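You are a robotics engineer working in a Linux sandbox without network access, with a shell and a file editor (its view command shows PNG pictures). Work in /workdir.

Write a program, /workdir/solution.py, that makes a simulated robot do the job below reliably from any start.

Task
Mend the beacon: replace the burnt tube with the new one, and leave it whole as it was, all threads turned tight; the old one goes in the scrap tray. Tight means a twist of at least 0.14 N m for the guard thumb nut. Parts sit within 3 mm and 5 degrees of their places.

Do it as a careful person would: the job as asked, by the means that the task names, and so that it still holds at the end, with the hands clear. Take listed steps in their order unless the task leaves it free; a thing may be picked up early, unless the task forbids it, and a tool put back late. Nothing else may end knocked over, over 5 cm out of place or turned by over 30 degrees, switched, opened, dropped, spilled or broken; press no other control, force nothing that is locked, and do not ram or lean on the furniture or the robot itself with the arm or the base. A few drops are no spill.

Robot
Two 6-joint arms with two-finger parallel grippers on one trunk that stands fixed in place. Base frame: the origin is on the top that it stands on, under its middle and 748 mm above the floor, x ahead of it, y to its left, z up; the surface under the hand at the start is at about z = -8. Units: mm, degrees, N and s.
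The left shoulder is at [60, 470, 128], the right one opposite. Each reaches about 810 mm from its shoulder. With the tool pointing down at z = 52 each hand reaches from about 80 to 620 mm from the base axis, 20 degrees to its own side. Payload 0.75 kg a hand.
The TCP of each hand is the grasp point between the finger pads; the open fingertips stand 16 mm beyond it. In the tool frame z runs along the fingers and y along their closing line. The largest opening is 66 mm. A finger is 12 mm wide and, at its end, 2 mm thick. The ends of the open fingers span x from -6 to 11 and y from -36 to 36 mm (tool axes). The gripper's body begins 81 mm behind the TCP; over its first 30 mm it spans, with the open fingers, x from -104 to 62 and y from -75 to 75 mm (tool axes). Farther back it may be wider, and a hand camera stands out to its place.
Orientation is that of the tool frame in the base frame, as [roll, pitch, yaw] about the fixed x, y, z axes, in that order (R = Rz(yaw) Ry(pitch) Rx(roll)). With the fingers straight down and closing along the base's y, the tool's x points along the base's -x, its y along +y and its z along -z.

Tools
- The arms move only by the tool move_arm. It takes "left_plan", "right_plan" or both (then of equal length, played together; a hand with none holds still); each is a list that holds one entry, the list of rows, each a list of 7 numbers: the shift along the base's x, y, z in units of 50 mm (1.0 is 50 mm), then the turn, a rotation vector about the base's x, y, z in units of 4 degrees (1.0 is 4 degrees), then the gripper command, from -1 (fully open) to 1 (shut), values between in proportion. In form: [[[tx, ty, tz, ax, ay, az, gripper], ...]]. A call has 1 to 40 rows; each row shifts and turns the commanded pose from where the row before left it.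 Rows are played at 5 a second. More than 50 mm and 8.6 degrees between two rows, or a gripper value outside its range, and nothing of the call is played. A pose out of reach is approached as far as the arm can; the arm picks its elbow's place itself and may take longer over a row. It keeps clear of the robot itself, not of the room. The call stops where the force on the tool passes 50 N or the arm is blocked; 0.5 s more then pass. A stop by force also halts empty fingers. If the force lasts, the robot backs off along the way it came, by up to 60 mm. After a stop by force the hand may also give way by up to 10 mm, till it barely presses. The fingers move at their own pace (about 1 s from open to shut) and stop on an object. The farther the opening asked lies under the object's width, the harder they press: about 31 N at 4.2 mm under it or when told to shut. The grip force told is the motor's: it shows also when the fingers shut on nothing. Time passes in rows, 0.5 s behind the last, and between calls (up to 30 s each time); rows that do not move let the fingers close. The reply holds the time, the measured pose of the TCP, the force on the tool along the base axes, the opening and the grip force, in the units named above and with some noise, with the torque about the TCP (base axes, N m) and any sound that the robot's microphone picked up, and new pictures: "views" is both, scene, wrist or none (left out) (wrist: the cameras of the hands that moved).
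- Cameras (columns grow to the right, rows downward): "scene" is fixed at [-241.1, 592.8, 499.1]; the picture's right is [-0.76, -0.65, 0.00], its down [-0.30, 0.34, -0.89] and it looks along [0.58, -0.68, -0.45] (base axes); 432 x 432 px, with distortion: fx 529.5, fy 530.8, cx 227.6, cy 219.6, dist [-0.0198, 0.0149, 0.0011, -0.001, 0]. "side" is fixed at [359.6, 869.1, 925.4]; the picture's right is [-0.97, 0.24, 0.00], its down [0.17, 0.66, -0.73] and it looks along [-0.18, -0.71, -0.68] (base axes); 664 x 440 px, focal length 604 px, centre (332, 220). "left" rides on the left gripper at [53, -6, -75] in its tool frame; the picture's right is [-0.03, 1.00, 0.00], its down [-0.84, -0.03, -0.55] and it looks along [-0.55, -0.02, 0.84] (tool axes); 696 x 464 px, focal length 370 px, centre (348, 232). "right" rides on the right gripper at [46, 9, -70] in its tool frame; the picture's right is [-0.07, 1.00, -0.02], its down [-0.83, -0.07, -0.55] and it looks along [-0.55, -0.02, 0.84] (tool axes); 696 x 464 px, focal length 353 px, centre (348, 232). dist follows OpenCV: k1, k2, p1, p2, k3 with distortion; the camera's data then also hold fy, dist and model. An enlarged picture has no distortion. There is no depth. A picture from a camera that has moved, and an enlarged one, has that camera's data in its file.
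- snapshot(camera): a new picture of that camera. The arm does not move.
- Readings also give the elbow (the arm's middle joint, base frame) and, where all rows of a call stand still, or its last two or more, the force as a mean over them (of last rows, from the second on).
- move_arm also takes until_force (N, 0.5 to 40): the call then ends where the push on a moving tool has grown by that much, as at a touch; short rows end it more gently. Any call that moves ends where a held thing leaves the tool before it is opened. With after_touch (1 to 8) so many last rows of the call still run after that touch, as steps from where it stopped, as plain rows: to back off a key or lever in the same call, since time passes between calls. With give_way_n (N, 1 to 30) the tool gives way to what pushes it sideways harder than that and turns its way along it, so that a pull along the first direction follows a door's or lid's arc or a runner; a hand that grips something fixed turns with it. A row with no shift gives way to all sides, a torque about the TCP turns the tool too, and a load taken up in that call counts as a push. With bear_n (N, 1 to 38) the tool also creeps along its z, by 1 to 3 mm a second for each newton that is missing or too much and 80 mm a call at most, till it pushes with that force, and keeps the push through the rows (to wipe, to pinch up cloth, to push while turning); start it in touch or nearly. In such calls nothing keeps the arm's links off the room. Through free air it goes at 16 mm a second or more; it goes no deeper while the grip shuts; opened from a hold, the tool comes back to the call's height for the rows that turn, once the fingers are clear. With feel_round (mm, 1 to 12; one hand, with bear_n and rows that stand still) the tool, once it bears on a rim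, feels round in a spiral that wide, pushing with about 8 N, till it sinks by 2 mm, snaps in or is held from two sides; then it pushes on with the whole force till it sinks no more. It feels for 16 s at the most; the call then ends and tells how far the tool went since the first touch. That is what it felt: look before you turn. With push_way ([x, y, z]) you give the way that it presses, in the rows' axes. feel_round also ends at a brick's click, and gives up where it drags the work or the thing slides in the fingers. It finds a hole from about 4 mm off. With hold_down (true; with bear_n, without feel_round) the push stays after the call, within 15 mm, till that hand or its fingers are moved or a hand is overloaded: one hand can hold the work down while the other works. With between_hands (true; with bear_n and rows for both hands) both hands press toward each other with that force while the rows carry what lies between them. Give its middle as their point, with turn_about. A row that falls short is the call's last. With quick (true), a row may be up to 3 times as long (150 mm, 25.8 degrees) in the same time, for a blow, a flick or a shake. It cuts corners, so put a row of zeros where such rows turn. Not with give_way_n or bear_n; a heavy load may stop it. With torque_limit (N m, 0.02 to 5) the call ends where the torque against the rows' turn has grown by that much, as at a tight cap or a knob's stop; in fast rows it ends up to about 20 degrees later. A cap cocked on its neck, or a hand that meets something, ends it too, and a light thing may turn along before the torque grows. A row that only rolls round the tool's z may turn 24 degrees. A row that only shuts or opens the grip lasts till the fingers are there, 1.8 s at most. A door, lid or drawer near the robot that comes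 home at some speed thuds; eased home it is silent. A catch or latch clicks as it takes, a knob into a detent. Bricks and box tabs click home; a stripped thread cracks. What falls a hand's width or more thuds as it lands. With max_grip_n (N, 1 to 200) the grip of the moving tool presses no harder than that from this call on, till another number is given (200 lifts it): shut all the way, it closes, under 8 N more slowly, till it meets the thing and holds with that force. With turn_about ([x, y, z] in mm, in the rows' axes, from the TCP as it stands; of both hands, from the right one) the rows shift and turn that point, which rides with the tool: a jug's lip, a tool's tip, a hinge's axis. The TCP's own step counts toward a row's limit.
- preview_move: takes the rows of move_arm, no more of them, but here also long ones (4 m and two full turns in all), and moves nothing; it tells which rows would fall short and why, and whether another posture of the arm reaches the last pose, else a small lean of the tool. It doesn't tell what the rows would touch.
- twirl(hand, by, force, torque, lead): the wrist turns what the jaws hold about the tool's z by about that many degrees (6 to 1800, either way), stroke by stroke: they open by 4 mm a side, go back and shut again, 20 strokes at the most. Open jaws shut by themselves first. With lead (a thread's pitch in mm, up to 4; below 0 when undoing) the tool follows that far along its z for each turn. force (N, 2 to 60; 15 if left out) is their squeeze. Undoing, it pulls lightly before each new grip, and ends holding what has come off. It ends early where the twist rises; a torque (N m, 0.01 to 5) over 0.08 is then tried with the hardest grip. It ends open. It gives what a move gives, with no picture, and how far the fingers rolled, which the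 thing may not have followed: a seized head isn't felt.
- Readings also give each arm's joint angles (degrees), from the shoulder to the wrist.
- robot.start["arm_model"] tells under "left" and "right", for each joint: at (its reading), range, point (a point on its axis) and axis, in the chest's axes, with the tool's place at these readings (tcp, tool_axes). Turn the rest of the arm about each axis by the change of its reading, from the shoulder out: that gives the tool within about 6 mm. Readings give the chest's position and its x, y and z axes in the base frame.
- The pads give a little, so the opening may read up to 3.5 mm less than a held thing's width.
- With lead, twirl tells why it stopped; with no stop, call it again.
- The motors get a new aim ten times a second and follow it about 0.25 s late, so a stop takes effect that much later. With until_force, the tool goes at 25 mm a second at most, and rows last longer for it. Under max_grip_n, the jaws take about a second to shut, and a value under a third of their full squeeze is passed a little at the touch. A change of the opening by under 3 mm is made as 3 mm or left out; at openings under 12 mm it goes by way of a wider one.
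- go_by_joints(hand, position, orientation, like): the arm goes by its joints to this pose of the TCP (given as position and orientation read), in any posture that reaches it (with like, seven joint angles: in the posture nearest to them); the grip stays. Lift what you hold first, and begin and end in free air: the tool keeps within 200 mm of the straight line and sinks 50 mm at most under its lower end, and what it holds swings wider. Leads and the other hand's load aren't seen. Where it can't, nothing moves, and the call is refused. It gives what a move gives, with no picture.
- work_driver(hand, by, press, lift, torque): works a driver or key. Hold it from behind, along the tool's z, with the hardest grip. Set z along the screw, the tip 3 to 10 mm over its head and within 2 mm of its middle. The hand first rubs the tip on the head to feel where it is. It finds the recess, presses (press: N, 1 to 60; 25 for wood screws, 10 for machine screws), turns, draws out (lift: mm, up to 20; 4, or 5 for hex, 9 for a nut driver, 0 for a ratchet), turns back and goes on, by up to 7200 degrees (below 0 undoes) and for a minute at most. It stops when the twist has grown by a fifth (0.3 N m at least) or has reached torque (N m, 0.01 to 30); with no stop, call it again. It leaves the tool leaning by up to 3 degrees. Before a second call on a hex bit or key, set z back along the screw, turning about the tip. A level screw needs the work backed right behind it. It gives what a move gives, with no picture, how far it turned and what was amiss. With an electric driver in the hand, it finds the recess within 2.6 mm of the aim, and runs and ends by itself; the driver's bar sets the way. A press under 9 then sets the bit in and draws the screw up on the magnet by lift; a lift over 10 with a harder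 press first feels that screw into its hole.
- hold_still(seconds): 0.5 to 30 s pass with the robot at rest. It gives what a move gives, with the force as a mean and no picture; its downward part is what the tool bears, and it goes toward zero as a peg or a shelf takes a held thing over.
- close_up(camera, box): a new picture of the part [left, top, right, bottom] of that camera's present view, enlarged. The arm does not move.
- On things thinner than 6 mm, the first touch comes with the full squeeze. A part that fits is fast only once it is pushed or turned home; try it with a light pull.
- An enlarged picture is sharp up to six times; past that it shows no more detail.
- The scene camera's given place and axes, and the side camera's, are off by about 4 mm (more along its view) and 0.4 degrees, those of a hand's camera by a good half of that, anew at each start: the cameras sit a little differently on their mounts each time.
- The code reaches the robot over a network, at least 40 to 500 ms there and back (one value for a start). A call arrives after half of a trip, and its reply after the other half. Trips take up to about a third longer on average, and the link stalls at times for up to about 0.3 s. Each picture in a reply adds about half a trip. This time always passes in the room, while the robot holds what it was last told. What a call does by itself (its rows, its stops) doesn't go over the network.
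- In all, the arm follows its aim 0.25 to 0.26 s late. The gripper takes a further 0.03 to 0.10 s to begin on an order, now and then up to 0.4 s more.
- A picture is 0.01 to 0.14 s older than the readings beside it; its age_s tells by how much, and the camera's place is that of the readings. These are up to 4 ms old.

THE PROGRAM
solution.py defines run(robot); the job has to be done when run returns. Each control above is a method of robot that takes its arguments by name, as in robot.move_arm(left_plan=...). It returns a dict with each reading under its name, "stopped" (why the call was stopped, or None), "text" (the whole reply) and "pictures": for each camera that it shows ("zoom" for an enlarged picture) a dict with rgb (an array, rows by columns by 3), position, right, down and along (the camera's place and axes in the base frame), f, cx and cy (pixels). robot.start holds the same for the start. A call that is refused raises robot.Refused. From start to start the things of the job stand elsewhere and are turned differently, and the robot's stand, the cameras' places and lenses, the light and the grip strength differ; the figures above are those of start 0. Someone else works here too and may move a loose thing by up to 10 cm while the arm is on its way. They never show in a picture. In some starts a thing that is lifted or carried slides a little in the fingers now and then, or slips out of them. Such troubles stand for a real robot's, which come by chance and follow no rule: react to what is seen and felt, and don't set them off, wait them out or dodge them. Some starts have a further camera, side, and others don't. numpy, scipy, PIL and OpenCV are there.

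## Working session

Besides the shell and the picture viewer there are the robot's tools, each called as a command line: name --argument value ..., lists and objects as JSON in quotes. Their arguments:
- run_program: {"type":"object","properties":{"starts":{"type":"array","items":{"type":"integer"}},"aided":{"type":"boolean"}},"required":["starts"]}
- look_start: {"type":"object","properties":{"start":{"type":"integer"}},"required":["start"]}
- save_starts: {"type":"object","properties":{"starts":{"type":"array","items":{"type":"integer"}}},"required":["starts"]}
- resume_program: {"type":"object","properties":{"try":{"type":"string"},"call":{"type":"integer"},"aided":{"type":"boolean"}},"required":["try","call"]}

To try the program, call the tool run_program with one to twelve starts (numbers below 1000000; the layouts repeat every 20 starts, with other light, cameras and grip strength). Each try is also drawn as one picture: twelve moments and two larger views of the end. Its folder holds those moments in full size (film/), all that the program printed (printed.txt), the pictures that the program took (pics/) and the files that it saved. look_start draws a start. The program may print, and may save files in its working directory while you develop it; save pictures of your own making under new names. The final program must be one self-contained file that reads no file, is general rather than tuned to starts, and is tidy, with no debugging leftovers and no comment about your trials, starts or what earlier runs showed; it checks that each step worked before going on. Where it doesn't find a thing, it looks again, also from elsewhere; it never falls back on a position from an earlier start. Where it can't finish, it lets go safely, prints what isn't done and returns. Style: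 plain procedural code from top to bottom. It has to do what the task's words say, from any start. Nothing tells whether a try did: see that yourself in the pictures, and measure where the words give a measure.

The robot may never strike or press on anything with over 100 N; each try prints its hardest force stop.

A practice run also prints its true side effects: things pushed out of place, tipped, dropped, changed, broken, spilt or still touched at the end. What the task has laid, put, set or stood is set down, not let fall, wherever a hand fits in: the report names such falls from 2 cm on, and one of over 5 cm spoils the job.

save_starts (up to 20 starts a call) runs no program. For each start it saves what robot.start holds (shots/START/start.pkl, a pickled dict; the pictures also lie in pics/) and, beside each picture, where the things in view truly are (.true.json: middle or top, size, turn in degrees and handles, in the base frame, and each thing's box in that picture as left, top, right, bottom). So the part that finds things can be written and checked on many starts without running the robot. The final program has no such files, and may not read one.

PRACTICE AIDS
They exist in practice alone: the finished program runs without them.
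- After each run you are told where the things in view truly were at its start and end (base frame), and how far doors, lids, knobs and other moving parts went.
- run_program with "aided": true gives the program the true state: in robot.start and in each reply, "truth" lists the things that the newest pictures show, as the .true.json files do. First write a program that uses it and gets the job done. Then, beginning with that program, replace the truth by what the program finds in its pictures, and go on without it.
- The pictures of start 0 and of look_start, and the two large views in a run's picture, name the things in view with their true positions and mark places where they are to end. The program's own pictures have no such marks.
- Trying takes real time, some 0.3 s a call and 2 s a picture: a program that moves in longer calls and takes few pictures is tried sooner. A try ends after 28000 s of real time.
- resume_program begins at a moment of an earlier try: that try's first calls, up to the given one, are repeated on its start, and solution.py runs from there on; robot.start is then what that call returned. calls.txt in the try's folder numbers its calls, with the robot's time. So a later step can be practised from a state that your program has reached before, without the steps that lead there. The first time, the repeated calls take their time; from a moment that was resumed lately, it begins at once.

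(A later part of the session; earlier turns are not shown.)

run_program --starts '[210,211,212,213,214,215,216,217,221,222,223,239]'

```text
start 210: the program ran to its end; ended at 1674 s after 1256 calls; force stops 0; side effects: none; picture: runs/063_start210/film.png
truly, at the start (base frame, mm): beacon base middle [286.0, 93.0, 27.0], turned -120.0 degrees; new tube middle [347.0, 254.0, 38.0], turned -112.0 degrees; amber dome middle [286.0, 94.0, 73.0], turned -120.0 degrees; wire guard middle [286.0, 93.0, 87.0], turned -120.0 degrees; guard thumb nut middle [317.0, 147.0, 49.0], turned -120.0 degrees; guard thumb nut middle [255.0, 40.0, 50.0], turned -134.0 degrees; scrap top [229.0, -145.0, 2.0], turned -171.0 degrees; leaflet middle [512.0, -22.0, 131.0], turned -107.0 degrees; scrap tray middle [229.0, -145.0, 16.0], turned -171.0 degrees; spare tube holder middle [347.0, 254.0, 8.0], turned -87.0 degrees; fuse bin middle [634.0, 415.0, 61.0], turned -82.0 degrees
truly, at the end (base frame, mm): beacon base middle [283.0, 97.0, 27.0], turned -110.0 degrees; new tube middle [283.0, 97.0, 54.0], turned -110.0 degrees; amber dome middle [284.0, 96.0, 73.0], turned -112.0 degrees; wire guard middle [284.0, 96.0, 87.0], turned -111.0 degrees; guard thumb nut middle [305.0, 155.0, 49.0], turned 153.0 degrees; guard thumb nut middle [262.0, 39.0, 49.0], turned 56.0 degrees; burnt tube middle [230.0, -142.0, 30.0], turned -47.0 degrees; scrap top [229.0, -145.0, 2.0], turned -171.0 degrees; spare tube holder middle [347.0, 254.0, 8.0], turned -87.0 degrees; alarm clock middle [427.0, -568.0, 74.0], turned -172.0 degrees; scrap tray middle [229.0, -145.0, 16.0], turned -171.0 degrees; fuse bin middle [634.0, 415.0, 61.0], turned -82.0 degrees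; leaflet middle [512.0, -22.0, 131.0], turned -107.0 degrees

start 211: the program ran to its end; ended at 1580 s after 1200 calls; force stops 0; side effects: none; picture: runs/063_start211/film.png
truly, at the start (base frame, mm): beacon base middle [186.0, 166.0, 24.0], turned -29.0 degrees; new tube middle [340.0, 215.0, 11.0], turned 32.0 degrees; amber dome middle [186.0, 166.0, 67.0], turned -29.0 degrees; wire guard middle [186.0, 166.0, 81.0], turned -29.0 degrees; guard thumb nut middle [134.0, 195.0, 46.0], turned 172.0 degrees; guard thumb nut middle [238.0, 137.0, 45.0], turned 85.0 degrees; scrap top [249.0, -52.0, 0.0], turned -121.0 degrees; alarm clock middle [438.0, -503.0, 68.0], turned -100.0 degrees; spare tube holder middle [365.0, 357.0, 6.0], turned -71.0 degrees; fuse bin middle [562.0, 530.0, 59.0], turned -97.0 degrees
truly, at the end (base frame, mm): beacon base middle [191.0, 173.0, 24.0], turned -31.0 degrees; new tube middle [191.0, 173.0, 50.0], turned -31.0 degrees; amber dome middle [191.0, 173.0, 67.0], turned -29.0 degrees; wire guard middle [191.0, 174.0, 81.0], turned -31.0 degrees; guard thumb nut middle [140.0, 203.0, 45.0], turned -24.0 degrees; guard thumb nut middle [242.0, 143.0, 45.0], turned 40.0 degrees; burnt tube middle [250.0, -47.0, 27.0], turned 172.0 degrees; scrap top [249.0, -52.0, 0.0], turned -121.0 degrees; spare tube holder middle [365.0, 357.0, 6.0], turned -71.0 degrees; alarm clock middle [438.0, -503.0, 68.0], turned -100.0 degrees; fuse bin middle [562.0, 530.0, 59.0], turned -97.0 degrees; scrap tray middle [249.0, -52.0, 13.0], turned -121.0 degrees

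start 212: the program ran to its end; ended at 1710 s after 1259 calls; force stops 0; side effects: none; picture: runs/063_start212/film.png
truly, at the start (base frame, mm): beacon base middle [226.0, 201.0, 22.0], turned -91.0 degrees; new tube middle [235.0, 488.0, 9.0], turned 43.0 degrees; amber dome middle [226.0, 201.0, 64.0], turned -91.0 degrees; wire guard middle [226.0, 201.0, 78.0], turned -91.0 degrees; guard thumb nut middle [228.0, 260.0, 42.0], turned -91.0 degrees; guard thumb nut middle [225.0, 143.0, 44.0], turned -55.0 degrees; scrap top [193.0, 9.0, -2.0], turned -158.0 degrees; scrap tray middle [193.0, 9.0, 11.0], turned -158.0 degrees; leaflet middle [513.0, 115.0, 123.0], turned -77.0 degrees; spare tube holder middle [290.0, 399.0, 32.0], turned -138.0 degrees; fuse bin middle [440.0, 617.0, 54.0], turned -95.0 degrees
truly, at the end (base frame, mm): beacon base middle [224.0, 202.0, 22.0], turned -89.0 degrees; new tube middle [224.0, 202.0, 47.0], turned -89.0 degrees; amber dome middle [226.0, 202.0, 64.0], turned -91.0 degrees; wire guard middle [225.0, 202.0, 78.0], turned -89.0 degrees; guard thumb nut middle [223.0, 261.0, 42.0], turned -101.0 degrees; guard thumb nut middle [225.0, 144.0, 42.0], turned 172.0 degrees; burnt tube middle [168.0, -1.0, 13.0], turned 155.0 degrees; scrap top [193.0, 9.0, -2.0], turned -158.0 degrees; spare tube holder middle [290.0, 399.0, 32.0], turned -138.0 degrees; fuse bin middle [440.0, 617.0, 54.0], turned -95.0 degrees; leaflet middle [513.0, 115.0, 123.0], turned -77.0 degrees; alarm clock middle [649.0, -322.0, 75.0], turned -82.0 degrees

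start 213: the program ran to its end; ended at 1807 s after 1251 calls; force stops 0; side effects: none; picture: runs/063_start213/film.png
truly, at the start (base frame, mm): beacon base middle [201.0, 54.0, 25.0], turned -129.0 degrees; new tube middle [185.0, 323.0, 12.0], turned 40.0 degrees; amber dome middle [201.0, 54.0, 69.0], turned -129.0 degrees; wire guard middle [201.0, 54.0, 83.0], turned -129.0 degrees; guard thumb nut middle [239.0, 101.0, 46.0], turned -129.0 degrees; guard thumb nut middle [163.0, 7.0, 46.0], turned -129.0 degrees; scrap top [381.0, -252.0, 1.0], turned -86.0 degrees; spare tube holder middle [452.0, 353.0, 36.0], turned -52.0 degrees; scrap tray middle [381.0, -252.0, 15.0], turned -86.0 degrees; leaflet middle [567.0, -15.0, 135.0], turned -94.0 degrees
truly, at the end (base frame, mm): beacon base middle [194.0, 61.0, 25.0], turned -135.0 degrees; new tube middle [194.0, 61.0, 51.0], turned -135.0 degrees; amber dome middle [194.0, 59.0, 69.0], turned -135.0 degrees; wire guard middle [193.0, 60.0, 83.0], turned -136.0 degrees; guard thumb nut middle [237.0, 103.0, 46.0], turned -162.0 degrees; guard thumb nut middle [151.0, 18.0, 46.0], turned -20.0 degrees; burnt tube middle [383.0, -242.0, 28.0], turned -23.0 degrees; scrap top [381.0, -252.0, 1.0], turned -86.0 degrees; spare tube holder middle [452.0, 353.0, 36.0], turned -52.0 degrees; scrap tray middle [381.0, -252.0, 15.0], turned -86.0 degrees; alarm clock middle [522.0, -498.0, 70.0], turned -89.0 degrees; fuse bin middle [605.0, 526.0, 61.0], turned -44.0 degrees

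start 214: the program ran to its end; ended at 1935 s after 1369 calls; force stops 0; side effects: none; picture: runs/063_start214/film.png
truly, at the start (base frame, mm): beacon base middle [298.0, 183.0, 24.0], turned -96.0 degrees; new tube middle [370.0, -48.0, 11.0], turned -75.0 degrees; amber dome middle [298.0, 184.0, 69.0], turned -96.0 degrees; wire guard middle [298.0, 183.0, 83.0], turned -96.0 degrees; guard thumb nut middle [305.0, 244.0, 47.0], turned 127.0 degrees; guard thumb nut middle [291.0, 121.0, 45.0], turned -96.0 degrees; scrap top [305.0, -173.0, -2.0], turned -64.0 degrees; spare tube holder middle [478.0, 242.0, 5.0], turned -123.0 degrees; alarm clock middle [546.0, -604.0, 67.0], turned -112.0 degrees; scrap tray middle [305.0, -173.0, 11.0], turned -64.0 degrees; fuse bin middle [613.0, 464.0, 56.0], turned -91.0 degrees
truly, at the end (base frame, mm): beacon base middle [278.0, 181.0, 24.0], turned -91.0 degrees; new tube middle [278.0, 181.0, 50.0], turned -91.0 degrees; amber dome middle [280.0, 182.0, 69.0], turned -135.0 degrees; wire guard middle [279.0, 182.0, 83.0], turned -91.0 degrees; guard thumb nut middle [279.0, 243.0, 45.0], turned -175.0 degrees; guard thumb nut middle [277.0, 119.0, 45.0], turned -130.0 degrees; burnt tube middle [299.0, -164.0, 14.0], turned -169.0 degrees; scrap top [305.0, -173.0, -2.0], turned -64.0 degrees; scrap tray middle [305.0, -173.0, 11.0], turned -64.0 degrees; spare tube holder middle [478.0, 242.0, 5.0], turned -123.0 degrees; leaflet middle [576.0, -124.0, 125.0], turned -103.0 degrees; fuse bin middle [613.0, 464.0, 56.0], turned -91.0 degrees; alarm clock middle [546.0, -604.0, 67.0], turned -112.0 degrees

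start 215: the program ran to its end; ended at 1734 s after 1355 calls; force stops 0; side effects: none; picture: runs/063_start215/film.png
truly, at the start (base frame, mm): beacon base middle [161.0, 46.0, 24.0], turned -65.0 degrees; new tube middle [27.0, 238.0, 11.0], turned -117.0 degrees; amber dome middle [160.0, 47.0, 68.0], turned -65.0 degrees; wire guard middle [160.0, 47.0, 81.0], turned -65.0 degrees; guard thumb nut middle [135.0, 100.0, 46.0], turned -108.0 degrees; guard thumb nut middle [186.0, -8.0, 45.0], turned 107.0 degrees; scrap top [186.0, -234.0, 0.0], turned -89.0 degrees; leaflet middle [380.0, -4.0, 131.0], turned -91.0 degrees; spare tube holder middle [267.0, 336.0, 35.0], turned -23.0 degrees; scrap tray middle [186.0, -234.0, 15.0], turned -89.0 degrees; fuse bin middle [402.0, 544.0, 62.0], turned -93.0 degrees; alarm clock middle [384.0, -496.0, 77.0], turned -122.0 degrees
truly, at the end (base frame, mm): beacon base middle [166.0, 52.0, 24.0], turned -65.0 degrees; new tube middle [166.0, 52.0, 50.0], turned -65.0 degrees; amber dome middle [165.0, 51.0, 68.0], turned -64.0 degrees; wire guard middle [166.0, 53.0, 81.0], turned -65.0 degrees; guard thumb nut middle [140.0, 106.0, 45.0], turned -2.0 degrees; guard thumb nut middle [191.0, -2.0, 45.0], turned -148.0 degrees; burnt tube middle [187.0, -230.0, 28.0], turned 111.0 degrees; scrap top [186.0, -234.0, 0.0], turned -89.0 degrees; spare tube holder middle [267.0, 336.0, 35.0], turned -23.0 degrees; alarm clock middle [384.0, -496.0, 77.0], turned -122.0 degrees; scrap tray middle [186.0, -234.0, 15.0], turned -89.0 degrees; leaflet middle [380.0, -4.0, 131.0], turned -91.0 degrees

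start 216: the program ran to its end; ended at 2312 s after 1543 calls; force stops 0; side effects: none; picture: runs/063_start216/film.png
truly, at the start (base frame, mm): beacon base middle [218.0, 113.0, 24.0], turned -48.0 degrees; new tube middle [127.0, 242.0, 12.0], turned -72.0 degrees; amber dome middle [218.0, 113.0, 67.0], turned -48.0 degrees; wire guard middle [218.0, 113.0, 80.0], turned -48.0 degrees; guard thumb nut middle [179.0, 156.0, 45.0], turned -37.0 degrees; guard thumb nut middle [258.0, 70.0, 46.0], turned 98.0 degrees; scrap top [345.0, -169.0, 1.0], turned -81.0 degrees; leaflet middle [470.0, 123.0, 132.0], turned -76.0 degrees; scrap tray middle [345.0, -169.0, 14.0], turned -81.0 degrees; spare tube holder middle [234.0, 424.0, 6.0], turned -100.0 degrees; alarm clock middle [629.0, -299.0, 70.0], turned -49.0 degrees
truly, at the end (base frame, mm): beacon base middle [222.0, 117.0, 24.0], turned -52.0 degrees; new tube middle [222.0, 117.0, 49.0], turned -52.0 degrees; amber dome middle [223.0, 119.0, 67.0], turned -52.0 degrees; wire guard middle [222.0, 118.0, 80.0], turned -52.0 degrees; guard thumb nut middle [187.0, 163.0, 44.0], turned 94.0 degrees; guard thumb nut middle [258.0, 71.0, 44.0], turned 180.0 degrees; burnt tube middle [333.0, -172.0, 16.0], turned 135.0 degrees; scrap top [345.0, -169.0, 1.0], turned -81.0 degrees; spare tube holder middle [234.0, 424.0, 6.0], turned -100.0 degrees; scrap tray middle [345.0, -169.0, 14.0], turned -81.0 degrees; leaflet middle [470.0, 123.0, 132.0], turned -76.0 degrees; fuse bin middle [336.0, 659.0, 63.0], turned -128.0 degrees; alarm clock middle [629.0, -299.0, 70.0], turned -49.0 degrees

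start 217: the program ran to its end; ended at 1948 s after 1523 calls; force stops 0; side effects: none; picture: runs/063_start217/film.png
truly, at the start (base frame, mm): beacon base middle [252.0, -43.0, 23.0], turned -84.0 degrees; new tube middle [144.0, 142.0, 10.0], turned 125.0 degrees; amber dome middle [252.0, -42.0, 67.0], turned -84.0 degrees; wire guard middle [252.0, -43.0, 80.0], turned -84.0 degrees; guard thumb nut middle [246.0, 17.0, 46.0], turned -19.0 degrees; guard thumb nut middle [258.0, -102.0, 45.0], turned -142.0 degrees; scrap top [343.0, -207.0, -1.0], turned -78.0 degrees; leaflet middle [472.0, 129.0, 132.0], turned -87.0 degrees; scrap tray middle [343.0, -207.0, 12.0], turned -78.0 degrees; alarm clock middle [516.0, -434.0, 71.0], turned -66.0 degrees; spare tube holder middle [293.0, 387.0, 5.0], turned -80.0 degrees
truly, at the end (base frame, mm): beacon base middle [265.0, -35.0, 23.0], turned -86.0 degrees; new tube middle [265.0, -35.0, 49.0], turned -86.0 degrees; amber dome middle [264.0, -37.0, 67.0], turned -179.0 degrees; wire guard middle [264.0, -36.0, 80.0], turned -86.0 degrees; guard thumb nut middle [261.0, 25.0, 44.0], turned 67.0 degrees; guard thumb nut middle [269.0, -95.0, 44.0], turned 1.0 degrees; burnt tube middle [326.0, -214.0, 15.0], turned 169.0 degrees; scrap top [343.0, -207.0, -1.0], turned -78.0 degrees; spare tube holder middle [293.0, 387.0, 5.0], turned -80.0 degrees; scrap tray middle [343.0, -207.0, 12.0], turned -78.0 degrees; alarm clock middle [516.0, -434.0, 71.0], turned -66.0 degrees; leaflet middle [472.0, 129.0, 132.0], turned -87.0 degrees; fuse bin middle [434.0, 599.0, 56.0], turned -57.0 degrees

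start 221: the program ran to its end; ended at 791 s after 469 calls; force stops 0; side effects: none; picture: runs/063_start221/film.png
truly, at the start (base frame, mm): beacon base middle [228.0, -30.0, 27.0], turned -59.0 degrees; new tube middle [270.0, 100.0, 14.0], turned -37.0 degrees; amber dome middle [228.0, -30.0, 69.0], turned -59.0 degrees; wire guard middle [228.0, -30.0, 82.0], turned -59.0 degrees; guard thumb nut middle [199.0, 20.0, 46.0], turned -59.0 degrees; guard thumb nut middle [258.0, -80.0, 46.0], turned -59.0 degrees; scrap top [277.0, -273.0, 3.0], turned -95.0 degrees; leaflet middle [478.0, 108.0, 141.0], turned -92.0 degrees; scrap tray middle [277.0, -273.0, 16.0], turned -95.0 degrees; alarm clock middle [495.0, -515.0, 72.0], turned -116.0 degrees; spare tube holder middle [266.0, 338.0, 9.0], turned -55.0 degrees
truly, at the end (base frame, mm): beacon base middle [227.0, -31.0, 27.0], turned -59.0 degrees; new tube middle [0.0, -168.0, 29.0], turned -7.0 degrees; amber dome middle [228.0, -31.0, 69.0], turned -59.0 degrees; wire guard middle [384.0, -167.0, 31.0], turned -27.0 degrees; guard thumb nut middle [293.0, -142.0, 6.0], turned -114.0 degrees; guard thumb nut middle [158.0, -112.0, 6.0], turned 26.0 degrees; scrap top [277.0, -273.0, 3.0], turned -95.0 degrees; scrap tray middle [277.0, -273.0, 16.0], turned -95.0 degrees; spare tube holder middle [266.0, 338.0, 9.0], turned -55.0 degrees; fuse bin middle [444.0, 512.0, 64.0], turned -108.0 degrees; alarm clock middle [495.0, -515.0, 72.0], turned -116.0 degrees; leaflet middle [478.0, 108.0, 141.0], turned -92.0 degrees
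Stopped by RuntimeError('the guard did not come off'). Not done: take off the guard; take off the dome; take off the lens; take off the ring; put the burnt tube in the tray; put on the new tube; put on the ring; put on the lens; put on the dome; put on the guard; turn the first nut tight; turn the second nut tight; leave the beacon in its place

start 222: the program ran to its end; ended at 2138 s after 1461 calls; force stops 0; side effects: none; picture: runs/063_start222/film.png
truly, at the start (base frame, mm): beacon base middle [157.0, 206.0, 25.0], turned -96.0 degrees; new tube middle [432.0, 435.0, 13.0], turned -145.0 degrees; amber dome middle [157.0, 206.0, 67.0], turned -96.0 degrees; wire guard middle [157.0, 206.0, 80.0], turned -96.0 degrees; guard thumb nut middle [163.0, 263.0, 46.0], turned 36.0 degrees; guard thumb nut middle [152.0, 148.0, 46.0], turned 144.0 degrees; scrap top [406.0, -192.0, 2.0], turned -71.0 degrees; alarm clock middle [652.0, -440.0, 75.0], turned -127.0 degrees; spare tube holder middle [334.0, 418.0, 7.0], turned -121.0 degrees; scrap tray middle [406.0, -192.0, 17.0], turned -71.0 degrees; fuse bin middle [490.0, 631.0, 65.0], turned -90.0 degrees; leaflet middle [521.0, 130.0, 134.0], turned -86.0 degrees
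truly, at the end (base frame, mm): beacon base middle [162.0, 219.0, 25.0], turned -98.0 degrees; new tube middle [162.0, 219.0, 50.0], turned -98.0 degrees; amber dome middle [161.0, 218.0, 67.0], turned -96.0 degrees; wire guard middle [162.0, 219.0, 80.0], turned -97.0 degrees; guard thumb nut middle [169.0, 276.0, 45.0], turned -48.0 degrees; guard thumb nut middle [154.0, 162.0, 45.0], turned -143.0 degrees; burnt tube middle [397.0, -210.0, 18.0], turned -79.0 degrees; scrap top [405.0, -194.0, 2.0], turned -71.0 degrees; spare tube holder middle [334.0, 418.0, 7.0], turned -121.0 degrees; scrap tray middle [405.0, -194.0, 17.0], turned -71.0 degrees; leaflet middle [521.0, 130.0, 134.0], turned -86.0 degrees; fuse bin middle [490.0, 631.0, 65.0], turned -90.0 degrees

start 223: the program ran to its end; ended at 1558 s after 1155 calls; force stops 0; side effects: none; picture: runs/063_start223/film.png
truly, at the start (base frame, mm): beacon base middle [241.0, 7.0, 22.0], turned -76.0 degrees; new tube middle [164.0, 277.0, 9.0], turned -134.0 degrees; amber dome middle [241.0, 7.0, 66.0], turned -76.0 degrees; wire guard middle [241.0, 7.0, 79.0], turned -76.0 degrees; guard thumb nut middle [226.0, 65.0, 44.0], turned 96.0 degrees; guard thumb nut middle [255.0, -51.0, 44.0], turned -10.0 degrees; scrap top [284.0, -259.0, -2.0], turned -95.0 degrees; leaflet middle [469.0, 81.0, 121.0], turned -99.0 degrees; scrap tray middle [284.0, -259.0, 13.0], turned -95.0 degrees; spare tube holder middle [304.0, 351.0, 33.0], turned -93.0 degrees
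truly, at the end (base frame, mm): beacon base middle [240.0, 9.0, 22.0], turned -79.0 degrees; new tube middle [240.0, 9.0, 48.0], turned -79.0 degrees; amber dome middle [239.0, 10.0, 66.0], turned -78.0 degrees; wire guard middle [240.0, 9.0, 79.0], turned -79.0 degrees; guard thumb nut middle [229.0, 67.0, 43.0], turned 79.0 degrees; guard thumb nut middle [252.0, -50.0, 43.0], turned -118.0 degrees; burnt tube middle [278.0, -245.0, 25.0], turned 89.0 degrees; scrap top [284.0, -259.0, -2.0], turned -95.0 degrees; spare tube holder middle [304.0, 351.0, 33.0], turned -93.0 degrees; scrap tray middle [284.0, -259.0, 13.0], turned -95.0 degrees; alarm clock middle [431.0, -556.0, 73.0], turned -159.0 degrees; fuse bin middle [537.0, 514.0, 54.0], turned -95.0 degrees; leaflet middle [469.0, 81.0, 121.0], turned -99.0 degrees

start 239: the program ran to its end; ended at 1926 s after 1405 calls; force stops 0; side effects: none; picture: runs/063_start239/film.png
truly, at the start (base frame, mm): beacon base middle [207.0, 67.0, 26.0], turned -116.0 degrees; new tube middle [318.0, 389.0, 13.0], turned -136.0 degrees; amber dome middle [207.0, 67.0, 69.0], turned -116.0 degrees; wire guard middle [207.0, 67.0, 82.0], turned -116.0 degrees; guard thumb nut middle [232.0, 120.0, 46.0], turned -116.0 degrees; guard thumb nut middle [181.0, 14.0, 47.0], turned -98.0 degrees; scrap top [204.0, -252.0, 2.0], turned -109.0 degrees; leaflet middle [433.0, -11.0, 129.0], turned -104.0 degrees; spare tube holder middle [317.0, 250.0, 36.0], turned -168.0 degrees; scrap tray middle [204.0, -252.0, 15.0], turned -109.0 degrees
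truly, at the end (base frame, mm): beacon base middle [203.0, 70.0, 26.0], turned -110.0 degrees; new tube middle [203.0, 70.0, 51.0], turned -110.0 degrees; amber dome middle [206.0, 69.0, 69.0], turned -114.0 degrees; wire guard middle [204.0, 70.0, 82.0], turned -110.0 degrees; guard thumb nut middle [224.0, 124.0, 46.0], turned -154.0 degrees; guard thumb nut middle [183.0, 15.0, 46.0], turned -103.0 degrees; burnt tube middle [213.0, -252.0, 29.0], turned -56.0 degrees; scrap top [205.0, -252.0, 2.0], turned -109.0 degrees; spare tube holder middle [317.0, 250.0, 36.0], turned -168.0 degrees; alarm clock middle [333.0, -520.0, 80.0], turned -174.0 degrees; scrap tray middle [205.0, -252.0, 15.0], turned -109.0 degrees; fuse bin middle [556.0, 496.0, 58.0], turned -109.0 degrees; leaflet middle [433.0, -11.0, 129.0], turned -104.0 degrees
```

View /workdir/runs/063_start221/film.png

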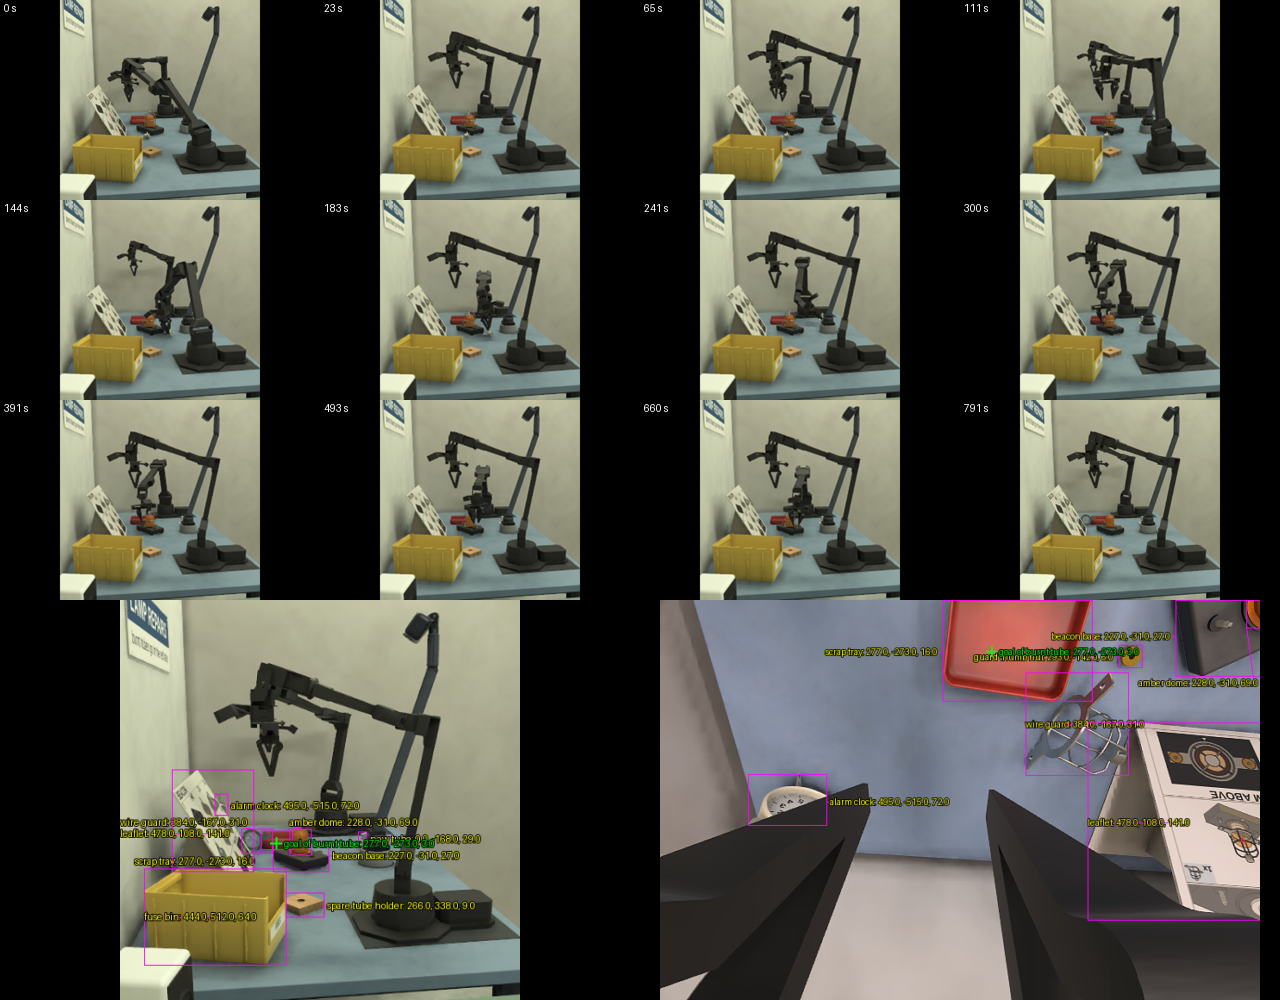

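```bash
cd /workdir && cp -r src dev/src_063; cat runs/063_start221/printed.txt; tail -130 runs/063_start221/calls.txt | cut -c1-170; ls runs/063_start221/pics | tail -30
```

```text
Stopped by RuntimeError('the guard did not come off'). Not done: take off the guard; take off the dome; take off the lens; take off the ring; put the burnt tube in the tray; put on the new tube; put on the ring; put on the lens; put on the dome; put on the guard; turn the first nut tight; turn the second nut tight; leave the beacon in its place
340 629.2 s move_arm
341 629.3 s snapshot
342 630.3 s move_arm
343 631.1 s move_arm
344 631.9 s move_arm
345 639.8 s move_arm
346 639.9 s snapshot
347 640.8 s move_arm
348 641.6 s move_arm
349 651.0 s move_arm
350 651.2 s snapshot
351 652.1 s move_arm
352 659.9 s move_arm
353 660.0 s snapshot
354 661.0 s move_arm
355 662.0 s move_arm
356 663.0 s move_arm
357 663.1 s snapshot
358 665.1 s move_arm
359 665.9 s move_arm
360 668.5 s move_arm
361 668.6 s snapshot
362 670.8 s move_arm
363 671.7 s move_arm
364 672.5 s move_arm
365 676.3 s move_arm
366 676.4 s snapshot
367 678.0 s move_arm
368 678.8 s move_arm
369 679.6 s move_arm
370 680.4 s move_arm
371 681.8 s move_arm
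372 682.8 s move_arm
373 683.6 s move_arm
374 684.5 s move_arm
375 685.3 s move_arm
376 686.1 s move_arm
377 686.2 s snapshot
378 688.5 s move_arm
379 690.7 s move_arm
380 692.8 s move_arm
381 692.9 s snapshot
382 694.1 s move_arm
383 694.9 s move_arm
384 695.7 s move_arm
385 696.5 s move_arm
386 697.3 s move_arm
387 698.1 s move_arm
388 699.1 s move_arm
389 700.4 s move_arm
390 701.6 s move_arm
391 702.6 s move_arm
392 702.7 s snapshot
393 704.1 s move_arm
394 705.7 s move_arm
395 708.9 s move_arm
396 709.0 s snapshot
397 710.6 s move_arm
398 711.7 s move_arm
399 712.5 s move_arm
400 713.3 s move_arm
401 714.1 s move_arm
402 716.1 s move_arm
403 717.0 s move_arm
404 718.4 s move_arm
405 719.6 s move_arm
406 720.8 s move_arm
407 721.9 s move_arm
408 722.0 s snapshot
409 723.6 s move_arm
410 724.5 s move_arm
411 725.4 s move_arm
412 726.2 s move_arm
413 727.0 s move_arm
414 729.0 s move_arm
415 729.9 s move_arm
416 731.3 s move_arm
417 732.5 s move_arm
418 733.7 s move_arm
419 734.7 s move_arm
420 734.8 s snapshot
421 736.4 s move_arm
422 737.5 s move_arm
423 738.4 s move_arm
424 739.2 s move_arm
425 740.0 s move_arm
426 742.2 s move_arm
427 743.1 s move_arm
428 744.8 s move_arm
429 746.0 s move_arm
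430 747.2 s move_arm
431 748.2 s move_arm
432 748.3 s snapshot
433 749.8 s move_arm
434 750.9 s move_arm
435 751.7 s move_arm
436 752.6 s move_arm
437 753.4 s move_arm
438 754.2 s move_arm
439 756.2 s move_arm
440 757.0 s move_arm
441 758.4 s move_arm
442 759.6 s move_arm
443 760.6 s move_arm
444 761.6 s move_arm
445 761.7 s snapshot
446 763.5 s move_arm
447 764.6 s move_arm
448 765.4 s move_arm
449 766.2 s move_arm
450 767.0 s move_arm
451 769.0 s move_arm
452 769.8 s move_arm
453 771.2 s move_arm
454 772.4 s move_arm
455 773.7 s move_arm
456 774.7 s move_arm
457 774.8 s snapshot
458 776.4 s move_arm
459 777.2 s move_arm
460 778.3 s move_arm
461 779.1 s move_arm
462 779.9 s move_arm
463 780.7 s move_arm
464 782.5 s move_arm
465 783.3 s move_arm
466 784.9 s move_arm
467 786.1 s move_arm
468 787.3 s move_arm
469 790.6 s move_arm
388_right.json
388_right.png
392_right.json
392_right.png
396_right.json
396_right.png
400_right.json
400_right.png
404_right.json
404_right.png
409_right.json
409_right.png
420_right.json
420_right.png
424_right.json
424_right.png
436_right.json
436_right.png
440_right.json
440_right.png
452_right.json
452_right.png
465_right.json
465_right.png
477_right.json
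477_right.png
490_right.json
490_right.png
503_right.json
503_right.png
```

```bash
cd /workdir && cat dev/cn.py; ls runs/063_start221/pics/*.png | sed 's/.*\///' | tr '\n' ' ' | cut -c1-3000; grep -n "^def " src/p5_parts.py src/p6* src/p7* src/p8*
```

```text
"""cn.py RUN n0 n1: tile the pictures of a clean run by picture number"""
exec(open('/workdir/dev/lib.py').read())
import os
a=sys.argv[1:]
fs=sorted((int(os.path.basename(f).split('_')[0]),f) for f in glob.glob(f'runs/{a[0]}/pics/*.png'))
fs=[(n,f) for n,f in fs if int(a[1])<=n<=int(a[2])]; K=float(os.environ.get('K',.35))
for n,f in fs[:int(os.environ.get('P',0))]: j=json.load(open(f[:-3]+'json')); print(n,j['position'],j['along'])
tile([label(cv2.resize(cv2.imread(f),None,fx=K,fy=K,interpolation=cv2.INTER_AREA),'%d'%n) for n,f in fs],int(os.environ.get('N',6)))
000_left.png 000_right.png 000_scene.png 000_side.png 004_left.png 007_left.png 009_left.png 011_left.png 013_left.png 016_left.png 018_right.png 020_right.png 023_right.png 025_right.png 027_right.png 030_right.png 034_left.png 037_left.png 040_left.png 042_left.png 049_right.png 051_right.png 054_right.png 057_right.png 059_right.png 062_right.png 068_left.png 070_left.png 073_left.png 077_left.png 087_left.png 091_left.png 111_right.png 113_right.png 116_right.png 119_right.png 129_right.png 135_right.png 150_right.png 153_right.png 155_right.png 159_right.png 169_right.png 172_right.png 188_right.png 190_right.png 192_right.png 196_right.png 201_right.png 207_right.png 218_right.png 221_right.png 225_right.png 229_right.png 233_right.png 237_right.png 241_right.png 245_right.png 248_right.png 252_right.png 256_right.png 259_right.png 263_right.png 268_right.png 273_right.png 276_right.png 280_right.png 285_right.png 296_right.png 300_right.png 311_right.png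 314_right.png 319_right.png 326_right.png 335_right.png 338_right.png 343_right.png 346_right.png 349_right.png 356_right.png 360_right.png 367_right.png 370_right.png 373_right.png 376_right.png 380_right.png 383_right.png 388_right.png 392_right.png 396_right.png 400_right.png 404_right.png 409_right.png 420_right.png 424_right.png 436_right.png 440_right.png 452_right.png 465_right.png 477_right.png 490_right.png 503_right.png 
src/p5_parts.py:10:def holds(hand, kind):
src/p5_parts.py:14:def gap_for(kind):
src/p5_parts.py:18:def waist_of(t):
src/p5_parts.py:23:def carried(hand):
src/p5_parts.py:29:def note_hold(hand, t, hand_pose=None):
src/p5_parts.py:34:def begin_hold(hand, name, t, hand_pose=None):
src/p5_parts.py:45:def watch_hold(hand):
src/p5_parts.py:54:def measure_hold(hand, view, keyed=False):
src/p5_parts.py:69:def pose_to_put(hand, goal):
src/p5_parts.py:75:def levels_along(hand, heights, route):
src/p5_parts.py:87:def plan_route(hand, p, R):
src/p5_parts.py:105:def pose_to_take(t):
src/p5_parts.py:111:def travel(hand, p, R):
src/p5_parts.py:131:def go_home(hand):
src/p5_parts.py:136:def take_turn(hand, width):
src/p5_parts.py:143:def close_on(hand, name, t, p, R):
src/p5_parts.py:159:def let_go(hand, t):
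src/p5_parts.py:169:def free_room(heights, top):
src/p5_parts.py:178:def parking_place(hand):
src/p5_parts.py:199:def set_down(hand, goal):
src/p5_parts.py:225:def set_fitted(parts):
src/p5_parts.py:230:def follow_base(view, others=(), span=15):
src/p5_parts.py:248:def outlooks(hand, target, distance, aside=0):
src/p5_parts.py:261:def find_base(hand):
src/p5_parts.py:269:def approach_base(hand, p, R, top=0):
src/p5_parts.py:287:def sight_on_beacon(hand, kind, x, grasp):
src/p5_parts.py:303:def astray(name, x):
src/p5_parts.py:309:def resting(kind, place, over=0):
src/p5_parts.py:321:def merit(view, t):
src/p5_parts.py:330:def search_rests(view, kind, place, span, over=0):
src/p5_parts.py:336:def sigma_for(t):
src/p5_parts.py:340:def table_round(view, place, radius):
src/p5_parts.py:345:def sight_tube(views):
src/p5_parts.py:362:def sight_tray(views, near=None):
src/p5_parts.py:380:def see(view, t):
src/p5_parts.py:388:def scour(view, name, radius):
src/p5_parts.py:417:def look_closely(hand, name):
src/p5_parts.py:435:def find(hand, name):
src/p5_parts.py:463:def side_grip(t, skew, camera, sideways=0):
src/p5_parts.py:474:def side_grips(name, hands):
src/p5_parts.py:491:def pick_up(name, hands):
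src/p5_parts.py:510:def standing_place(hand, user):
src/p5_parts.py:536:def put_aside(hand):
src/p5_parts.py:541:def hemmed_in(hand, name):
src/p5_parts.py:548:def draw_clear(name):
src/p5_parts.py:565:def stand_up(user, name):
src/p5_parts.py:592:def take(hand, name, grasp):
src/p5_parts.py:617:def unwedge(hand, name):
src/p5_parts.py:626:def lift_off(hand, name, t):
src/p5_parts.py:640:def take_off(hand, name, x=0, grasp=pose_to_take, loosen=lift_off):
src/p5_parts.py:662:def line_up(hand, kind, height, x, aside):
src/p5_parts.py:680:def sink(hand, p, R, height):
src/p5_parts.py:690:def seat(hand, kind, x):
src/p5_parts.py:709:def put_on(hand, name, x=0, grasp=pose_to_take):
src/p6_nuts.py:11:def nut_pose(nut):
src/p6_nuts.py:18:def turning_pose(nut):
src/p6_nuts.py:23:def choose_stance(x):
src/p6_nuts.py:38:def sight_nut(hand):
src/p6_nuts.py:53:def reach_nut(hand, nut):
src/p6_nuts.py:71:def centre_on_nut(hand, roll):
src/p6_nuts.py:80:def strokes(hand, way, count):
src/p6_nuts.py:91:def last_strokes(hand):
src/p6_nuts.py:104:def spin(hand, way):
src/p6_nuts.py:120:def wrench(hand, way, torque=0.6, start=-STROKE / 2, angle=STROKE):
src/p6_nuts.py:137:def tighten(hand):
src/p6_nuts.py:147:def base_stayed(view, rise):
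src/p6_nuts.py:156:def lift_nut(hand, name):
src/p6_nuts.py:174:def turn_off(hand, name, nut):
src/p6_nuts.py:191:def turn_tight(hand, nut):
src/p6_nuts.py:208:def unscrew(name):
src/p6_nuts.py:213:def screw_on(name):
src/p6_nuts.py:234:def drift(x):
src/p6_nuts.py:240:def shove(x):
src/p6_nuts.py:262:def push_back():
src/p7_tube.py:4:def ready_tube():
src/p7_tube.py:21:def pulling_pose(hand, towards):
src/p7_tube.py:30:def plan_pull():
src/p7_tube.py:47:def keep_clear(p, R, width):
src/p7_tube.py:55:def bear_down(p, R):
src/p7_tube.py:60:def bear_on_base(towards):
src/p7_tube.py:73:def grip_burnt_tube(towards):
src/p7_tube.py:90:def tug(hold, touch, back):
src/p7_tube.py:107:def pull_tube():
src/p7_tube.py:126:def scrap_tube():
src/p7_tube.py:150:def find_tray(hand):
src/p7_tube.py:168:def tray_filled(views):
src/p7_tube.py:179:def place_in_tray(hand):
src/p7_tube.py:196:def by_stripe(view, t):
src/p7_tube.py:212:def push_home(hand):
src/p8_run.py:5:def look_round():
src/p8_run.py:19:def make_ready(name):
src/p8_run.py:23:def uncover(name):
src/p8_run.py:27:def refit(name):
src/p8_run.py:31:def job():
src/p8_run.py:41:def withdraw():
src/p8_run.py:52:def work(steps):
src/p8_run.py:62:def run(robot):
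```

```bash
cd /workdir && K=0.36 N=6 python dev/cn.py 063_start221 300 510; sed -n 1,225p src/p5_parts.py
```

```text
# ------------------------------------------------------------ holding parts

# For each part: the fingertips' height on it, its width there, the squeeze.
GRIPS = {"guard": (79.5, 22.7, 25), "dome": (46, 54.3, 15), "lens": (36, 46.3, 15),
         "ring": (4, 40.3, 15), "nut": (3, 20.7, 20), "tube": (7, 23.7, 20)}


def holds(hand, kind):
    return -4.5 < opening(hand) - GRIPS[kind][1] * S["size"] < 2.5


def gap_for(kind):
    return min(66, GRIPS[kind][1] * S["size"] + (9 if kind == "nut" else 14))


def waist_of(t):
    """The point of a part that comes between the pads."""
    return UP * (GRIPS[t["kind"]][0] + 5)


def carried(hand):
    """The thing in a hand, where it is now."""
    (p, R), t = pose(hand), S["held"][hand]
    return dict(t, p=p + R @ t["p"], R=R @ t["R"])


def note_hold(hand, t, hand_pose=None):
    p, R = hand_pose or pose(hand)
    S["held"][hand] = dict(t, p=R.T @ (t["p"] - p), R=R.T @ t["R"])


def begin_hold(hand, name, t, hand_pose=None):
    """The fingers have taken a round thing and brought its axis into the plane between them."""
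    S["things"].pop(name, None)
    note_hold(hand, dict(t, name=name), hand_pose)
    t = S["held"][hand]
    axis, waist = t["R"][:, 2], waist_of(t)
    gripped = to_world(t, waist) * [1, 0, 1]
    t["R"] = turn(np.degrees(np.cross(axis, unit(axis * [1, 0, 1])))) @ t["R"]
    t["p"] = t["p"] + gripped - to_world(t, waist)


def watch_hold(hand):
    """Break off if the fingers have lost their part, and note where that was."""
    if hand in S["held"] and opening(hand) < 0.6 * GRIPS[S["held"][hand]["kind"]][1]:
        t = carried(hand)
        del S["held"][hand]
        S["things"][t["name"]] = dict(resting(t["kind"], t["p"])[0][0], R=yawed(heading(t["R"][:, 0])))
        raise Slipped


def measure_hold(hand, view, keyed=False):
    """See how the part lies in the fingers now; keyed: also where its stripe is."""
    t = carried(hand)
    swivel = 3 * (t["kind"] == "guard")
    seen = fit([view], t, [2, 2, 2, 0.5, 0.5, swivel])
    if seen["match"] < 0.8:
        waist, R = to_world(t, waist_of(t)), pose(hand)[1]
        tips = [turn(R[:, 1] * angle) for angle in range(-12, 13, 4)]
        guesses = [dict(t, p=waist + tip @ (t["p"] - waist), R=tip @ t["R"]) for tip in tips]
        slid = search(view, guesses, [5, 5, 6], [2, 2, 2, 2, 2, swivel], [view["fingers"]], 8)
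        seen = slid if slid["match"] > seen["match"] + 0.15 else seen
    if seen["match"] > 0.35:
        note_hold(hand, keyed and by_stripe(view, seen) or seen)


def pose_to_put(hand, goal):
    """The hand's pose that brings what it holds to a goal."""
    R = goal["R"] @ S["held"][hand]["R"].T
    return goal["p"] - R @ S["held"][hand]["p"], R


def levels_along(hand, heights, route):
    """How high the TCP has to be, point by point along a route of poses, to clear what is below."""
    points = np.vstack([hand_points(0, np.eye(3), opening(hand)), TIP])
    if hand in S["held"]:
        points = np.vstack([points, body(S["held"][hand])])
    corners, levels = [np.r_[p, joints_for(hand, p, R)] for p, R in route], []
    for stop in np.linspace(corners[:-1], corners[1:], 24 // (len(route) - 1)).reshape(-1, 9):
        around = points @ chain(hand, stop[3:])[1].T
        levels.append((heights[tuple(cells(stop[:3] + around).T)] - around[:, 2]).max() + table_height() + 10)
    return np.array(levels)


def plan_route(hand, p, R):
    """The stages of a way to a pose: no higher than it takes, and round what is too tall."""
    heights, highest = ndimage.maximum_filter(height_map(), 5), table_height() + 240
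    start = pose(hand)
    halfway = chain(hand, (joints(hand) + joints_for(hand, p, R)) / 2)[1]
    best = (np.inf, None, None)
    for aside in (0, 60, -60, 130, -130):
        corner = (start[0] + p) / 2 + unit(np.cross(p - start[0], UP)) * aside, halfway
        route = [start, corner, (p, R)] if aside else [start, (p, R)]
        cost = 2 + strain(hand, *corner) if aside else 0
        if cost < best[0]:
            levels = levels_along(hand, heights, route)
            best = min(best, (cost + (levels > highest).sum(), route, levels), key=lambda way: way[0])
    level = max(min(start[0][2], p[2]), min(best[2].max(), highest))
    stages = [(np.r_[at[:2], level], turned) for at, turned in best[1]]
    return stages[int(level < start[0][2] + 3):len(stages) - (level < p[2] + 3)] + [(p, R)]


def pose_to_take(t):
    """The hand's pose on an upright part, with the camera on the part's -y side."""
    R = t["R"] @ down(-90)
    return to_world(t, UP * GRIPS[t["kind"]][0]) - R @ TIP, R


def travel(hand, p, R):
    """Go to a pose. On meeting something, go back and try once more, slowly and from higher up."""
    step = 12 if crowding(S["fixed"], p, R, opening(hand)) > 10 else 30
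    for _ in range(2):
        for stage in plan_route(hand, p, R):
            before = pose(hand)
            stopped = move(hand, *stage, step)
            if "left the tool" in stopped:
                stopped = move(hand, *stage, step)
            if collided(stopped):
                break
            mend_aim(hand, lead_of(hand))
        else:
            return
        step = 10
        move(hand, *before, step)
        rise(hand, 50)
    raise RuntimeError("an arm met something on its way")


def go_home(hand):
    if norm(pose(hand)[0] - HOME[hand]) > 30:
        travel(hand, HOME[hand], down(180))


def take_turn(hand, width):
    """Clear the table's middle for one hand, and open it."""
    go_home("right" if hand == "left" else "left")
    if S["width"][hand] != width:
        grip(hand, width)


def close_on(hand, name, t, p, R):
    """Go down to a thing and grip it; tell whether the fingers have it."""
    above = (pose(hand)[0] - p) @ UP
    settle(hand, p + UP * above, R, 2, 3)
    lower(hand, p + UP * 8, R, 12)
    short = lower(hand, p, R)
    if short < 5:
        settle(hand, p + UP * short, R, 1.2, 3)
        grip(hand, 0, GRIPS[t["kind"]][2])
        if holds(hand, t["kind"]):
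            begin_hold(hand, name, t)
            return True
    let_go(hand, t)
    return False


def let_go(hand, t):
    """Open the fingers round a thing and rise clear of it."""
    S["held"].pop(hand, None)
    ease(hand)
    grip(hand, gap_for(t["kind"]))
    p, R = pose(hand)
    move(hand, p + UP * 12, R, 6)
    move(hand, np.r_[p[:2], body(t)[:, 2].max() + 45], R)


def free_room(heights, top):
    """For each cell: its distance from all that a part of some height has to keep off, and how hemmed in it is."""
    x, y = GRID[..., 0], GRID[..., 1]
    brink = distance_from(~S["top"] & (x < 30) | (x < -170) | (abs(y) > 620)) < 40  # of the table or of its map
    room = distance_from((heights > 0) | brink | (S["ceiling"] < top + 15))
    by_tall = 110 - distance_from(height_map(but=S["things"]) > 100)
    return room, by_tall.clip(0) + 0.6 * abs(x - x.clip(0, 300))


def parking_place(hand):
    """A clear place for the part in a hand, near the beacon and out of the hands' way."""
    heights, kind = height_map(), S["held"][hand]["kind"]
    top = body(thing(kind, np.zeros(3), np.eye(3)))[:, 2].max()
    by_tube = norm(GRID - S["things"].get("new tube", S["base"])["p"]) < 0.7 * top
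    room, hemmed = free_room(heights + by_tube, top)
    spare = room - GRIPS[kind][1] / 2 - 30 * (kind == "guard")
    cost = norm(GRID - S["base"]["p"]) - 4 * np.minimum(spare, 35) + 1e4 * (spare < 12) + 1.5 * hemmed
    cost += 0.5 * abs(norm((GRID - SHOULDER[hand])[..., :2]) - 370)
    best = (np.inf, None)
    for i in np.argsort(cost[::3, ::3], axis=None)[:250]:
        place, spent = GRID[::3, ::3].reshape(-1, 3)[i] + UP * table_height(), cost[::3, ::3].flat[i]
        for yaw in (0, 30, -30, 60, -60, 90, -90) if spent < best[0] else ():
            t = thing(kind, place, yawed(heading(carried(hand)["R"][:, 0]) + yaw))
            p, R = pose_to_put(hand, t)
            trouble = hardship(hand, heights, p, R, gap_for(kind)) + strain(hand, p + UP * 70, R)
            trouble += max(0, 15 - room[tuple(cells(body(t)).T)].min())
            best = min(best, (spent + 50 * trouble + 0.3 * abs(yaw), t), key=lambda pair: pair[0])
    return best[1]


def set_down(hand, goal):
    """Stand what the hand holds on the table."""
    p, R = pose_to_put(hand, goal)
    travel(hand, p + UP * 22, R)
    measure_hold(hand, look(hand))
    p, R = pose_to_put(hand, goal)
    lower(hand, p + UP * 6, R, 8)
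    lower(hand, p - UP * 2, R, 2.5)
    t = carried(hand)
    S["things"][t["name"]] = dict(goal, p=np.r_[t["p"][:2], goal["p"][2]])
    let_go(hand, t)


# ------------------------------------------------------------ finding things

# How a part can rest on the table: its tilt, the height of its origin, and how much a match with that counts.
RESTS = {"tube": ((0, 11.3, 1), (103, 20.1, 1), (37, 12, 1)),
         "guard": ((0, 0, 1), (112.7, 49.4, 0.8), (96, 38.3, 0.8), (124, 60.4, 0.8)),
         "dome": ((0, 0, 1), (95.7, 33.2, 0.8)),
         "lens": ((0, 0, 1), (90, 23.15, 0.8)),
         "ring": ((0, 0, 1), (87, 19.6, 0.8), (180, 15, 0.95)),
         "nut": ((0, 0, 1), (90, 10.35, 1), (60, 6.5, 0.85), (180, 13.3, 1.25))}
ROLLS = {("guard", 96): (-20, 20), ("guard", 124): (90,)}  # about its axis, where it rests on a tab
LEAST_MATCH = {**dict.fromkeys(RESTS, 0.55), "tube": 0.5, "lens": 0.5, "nut": 0.5}


def set_fitted(parts):
```

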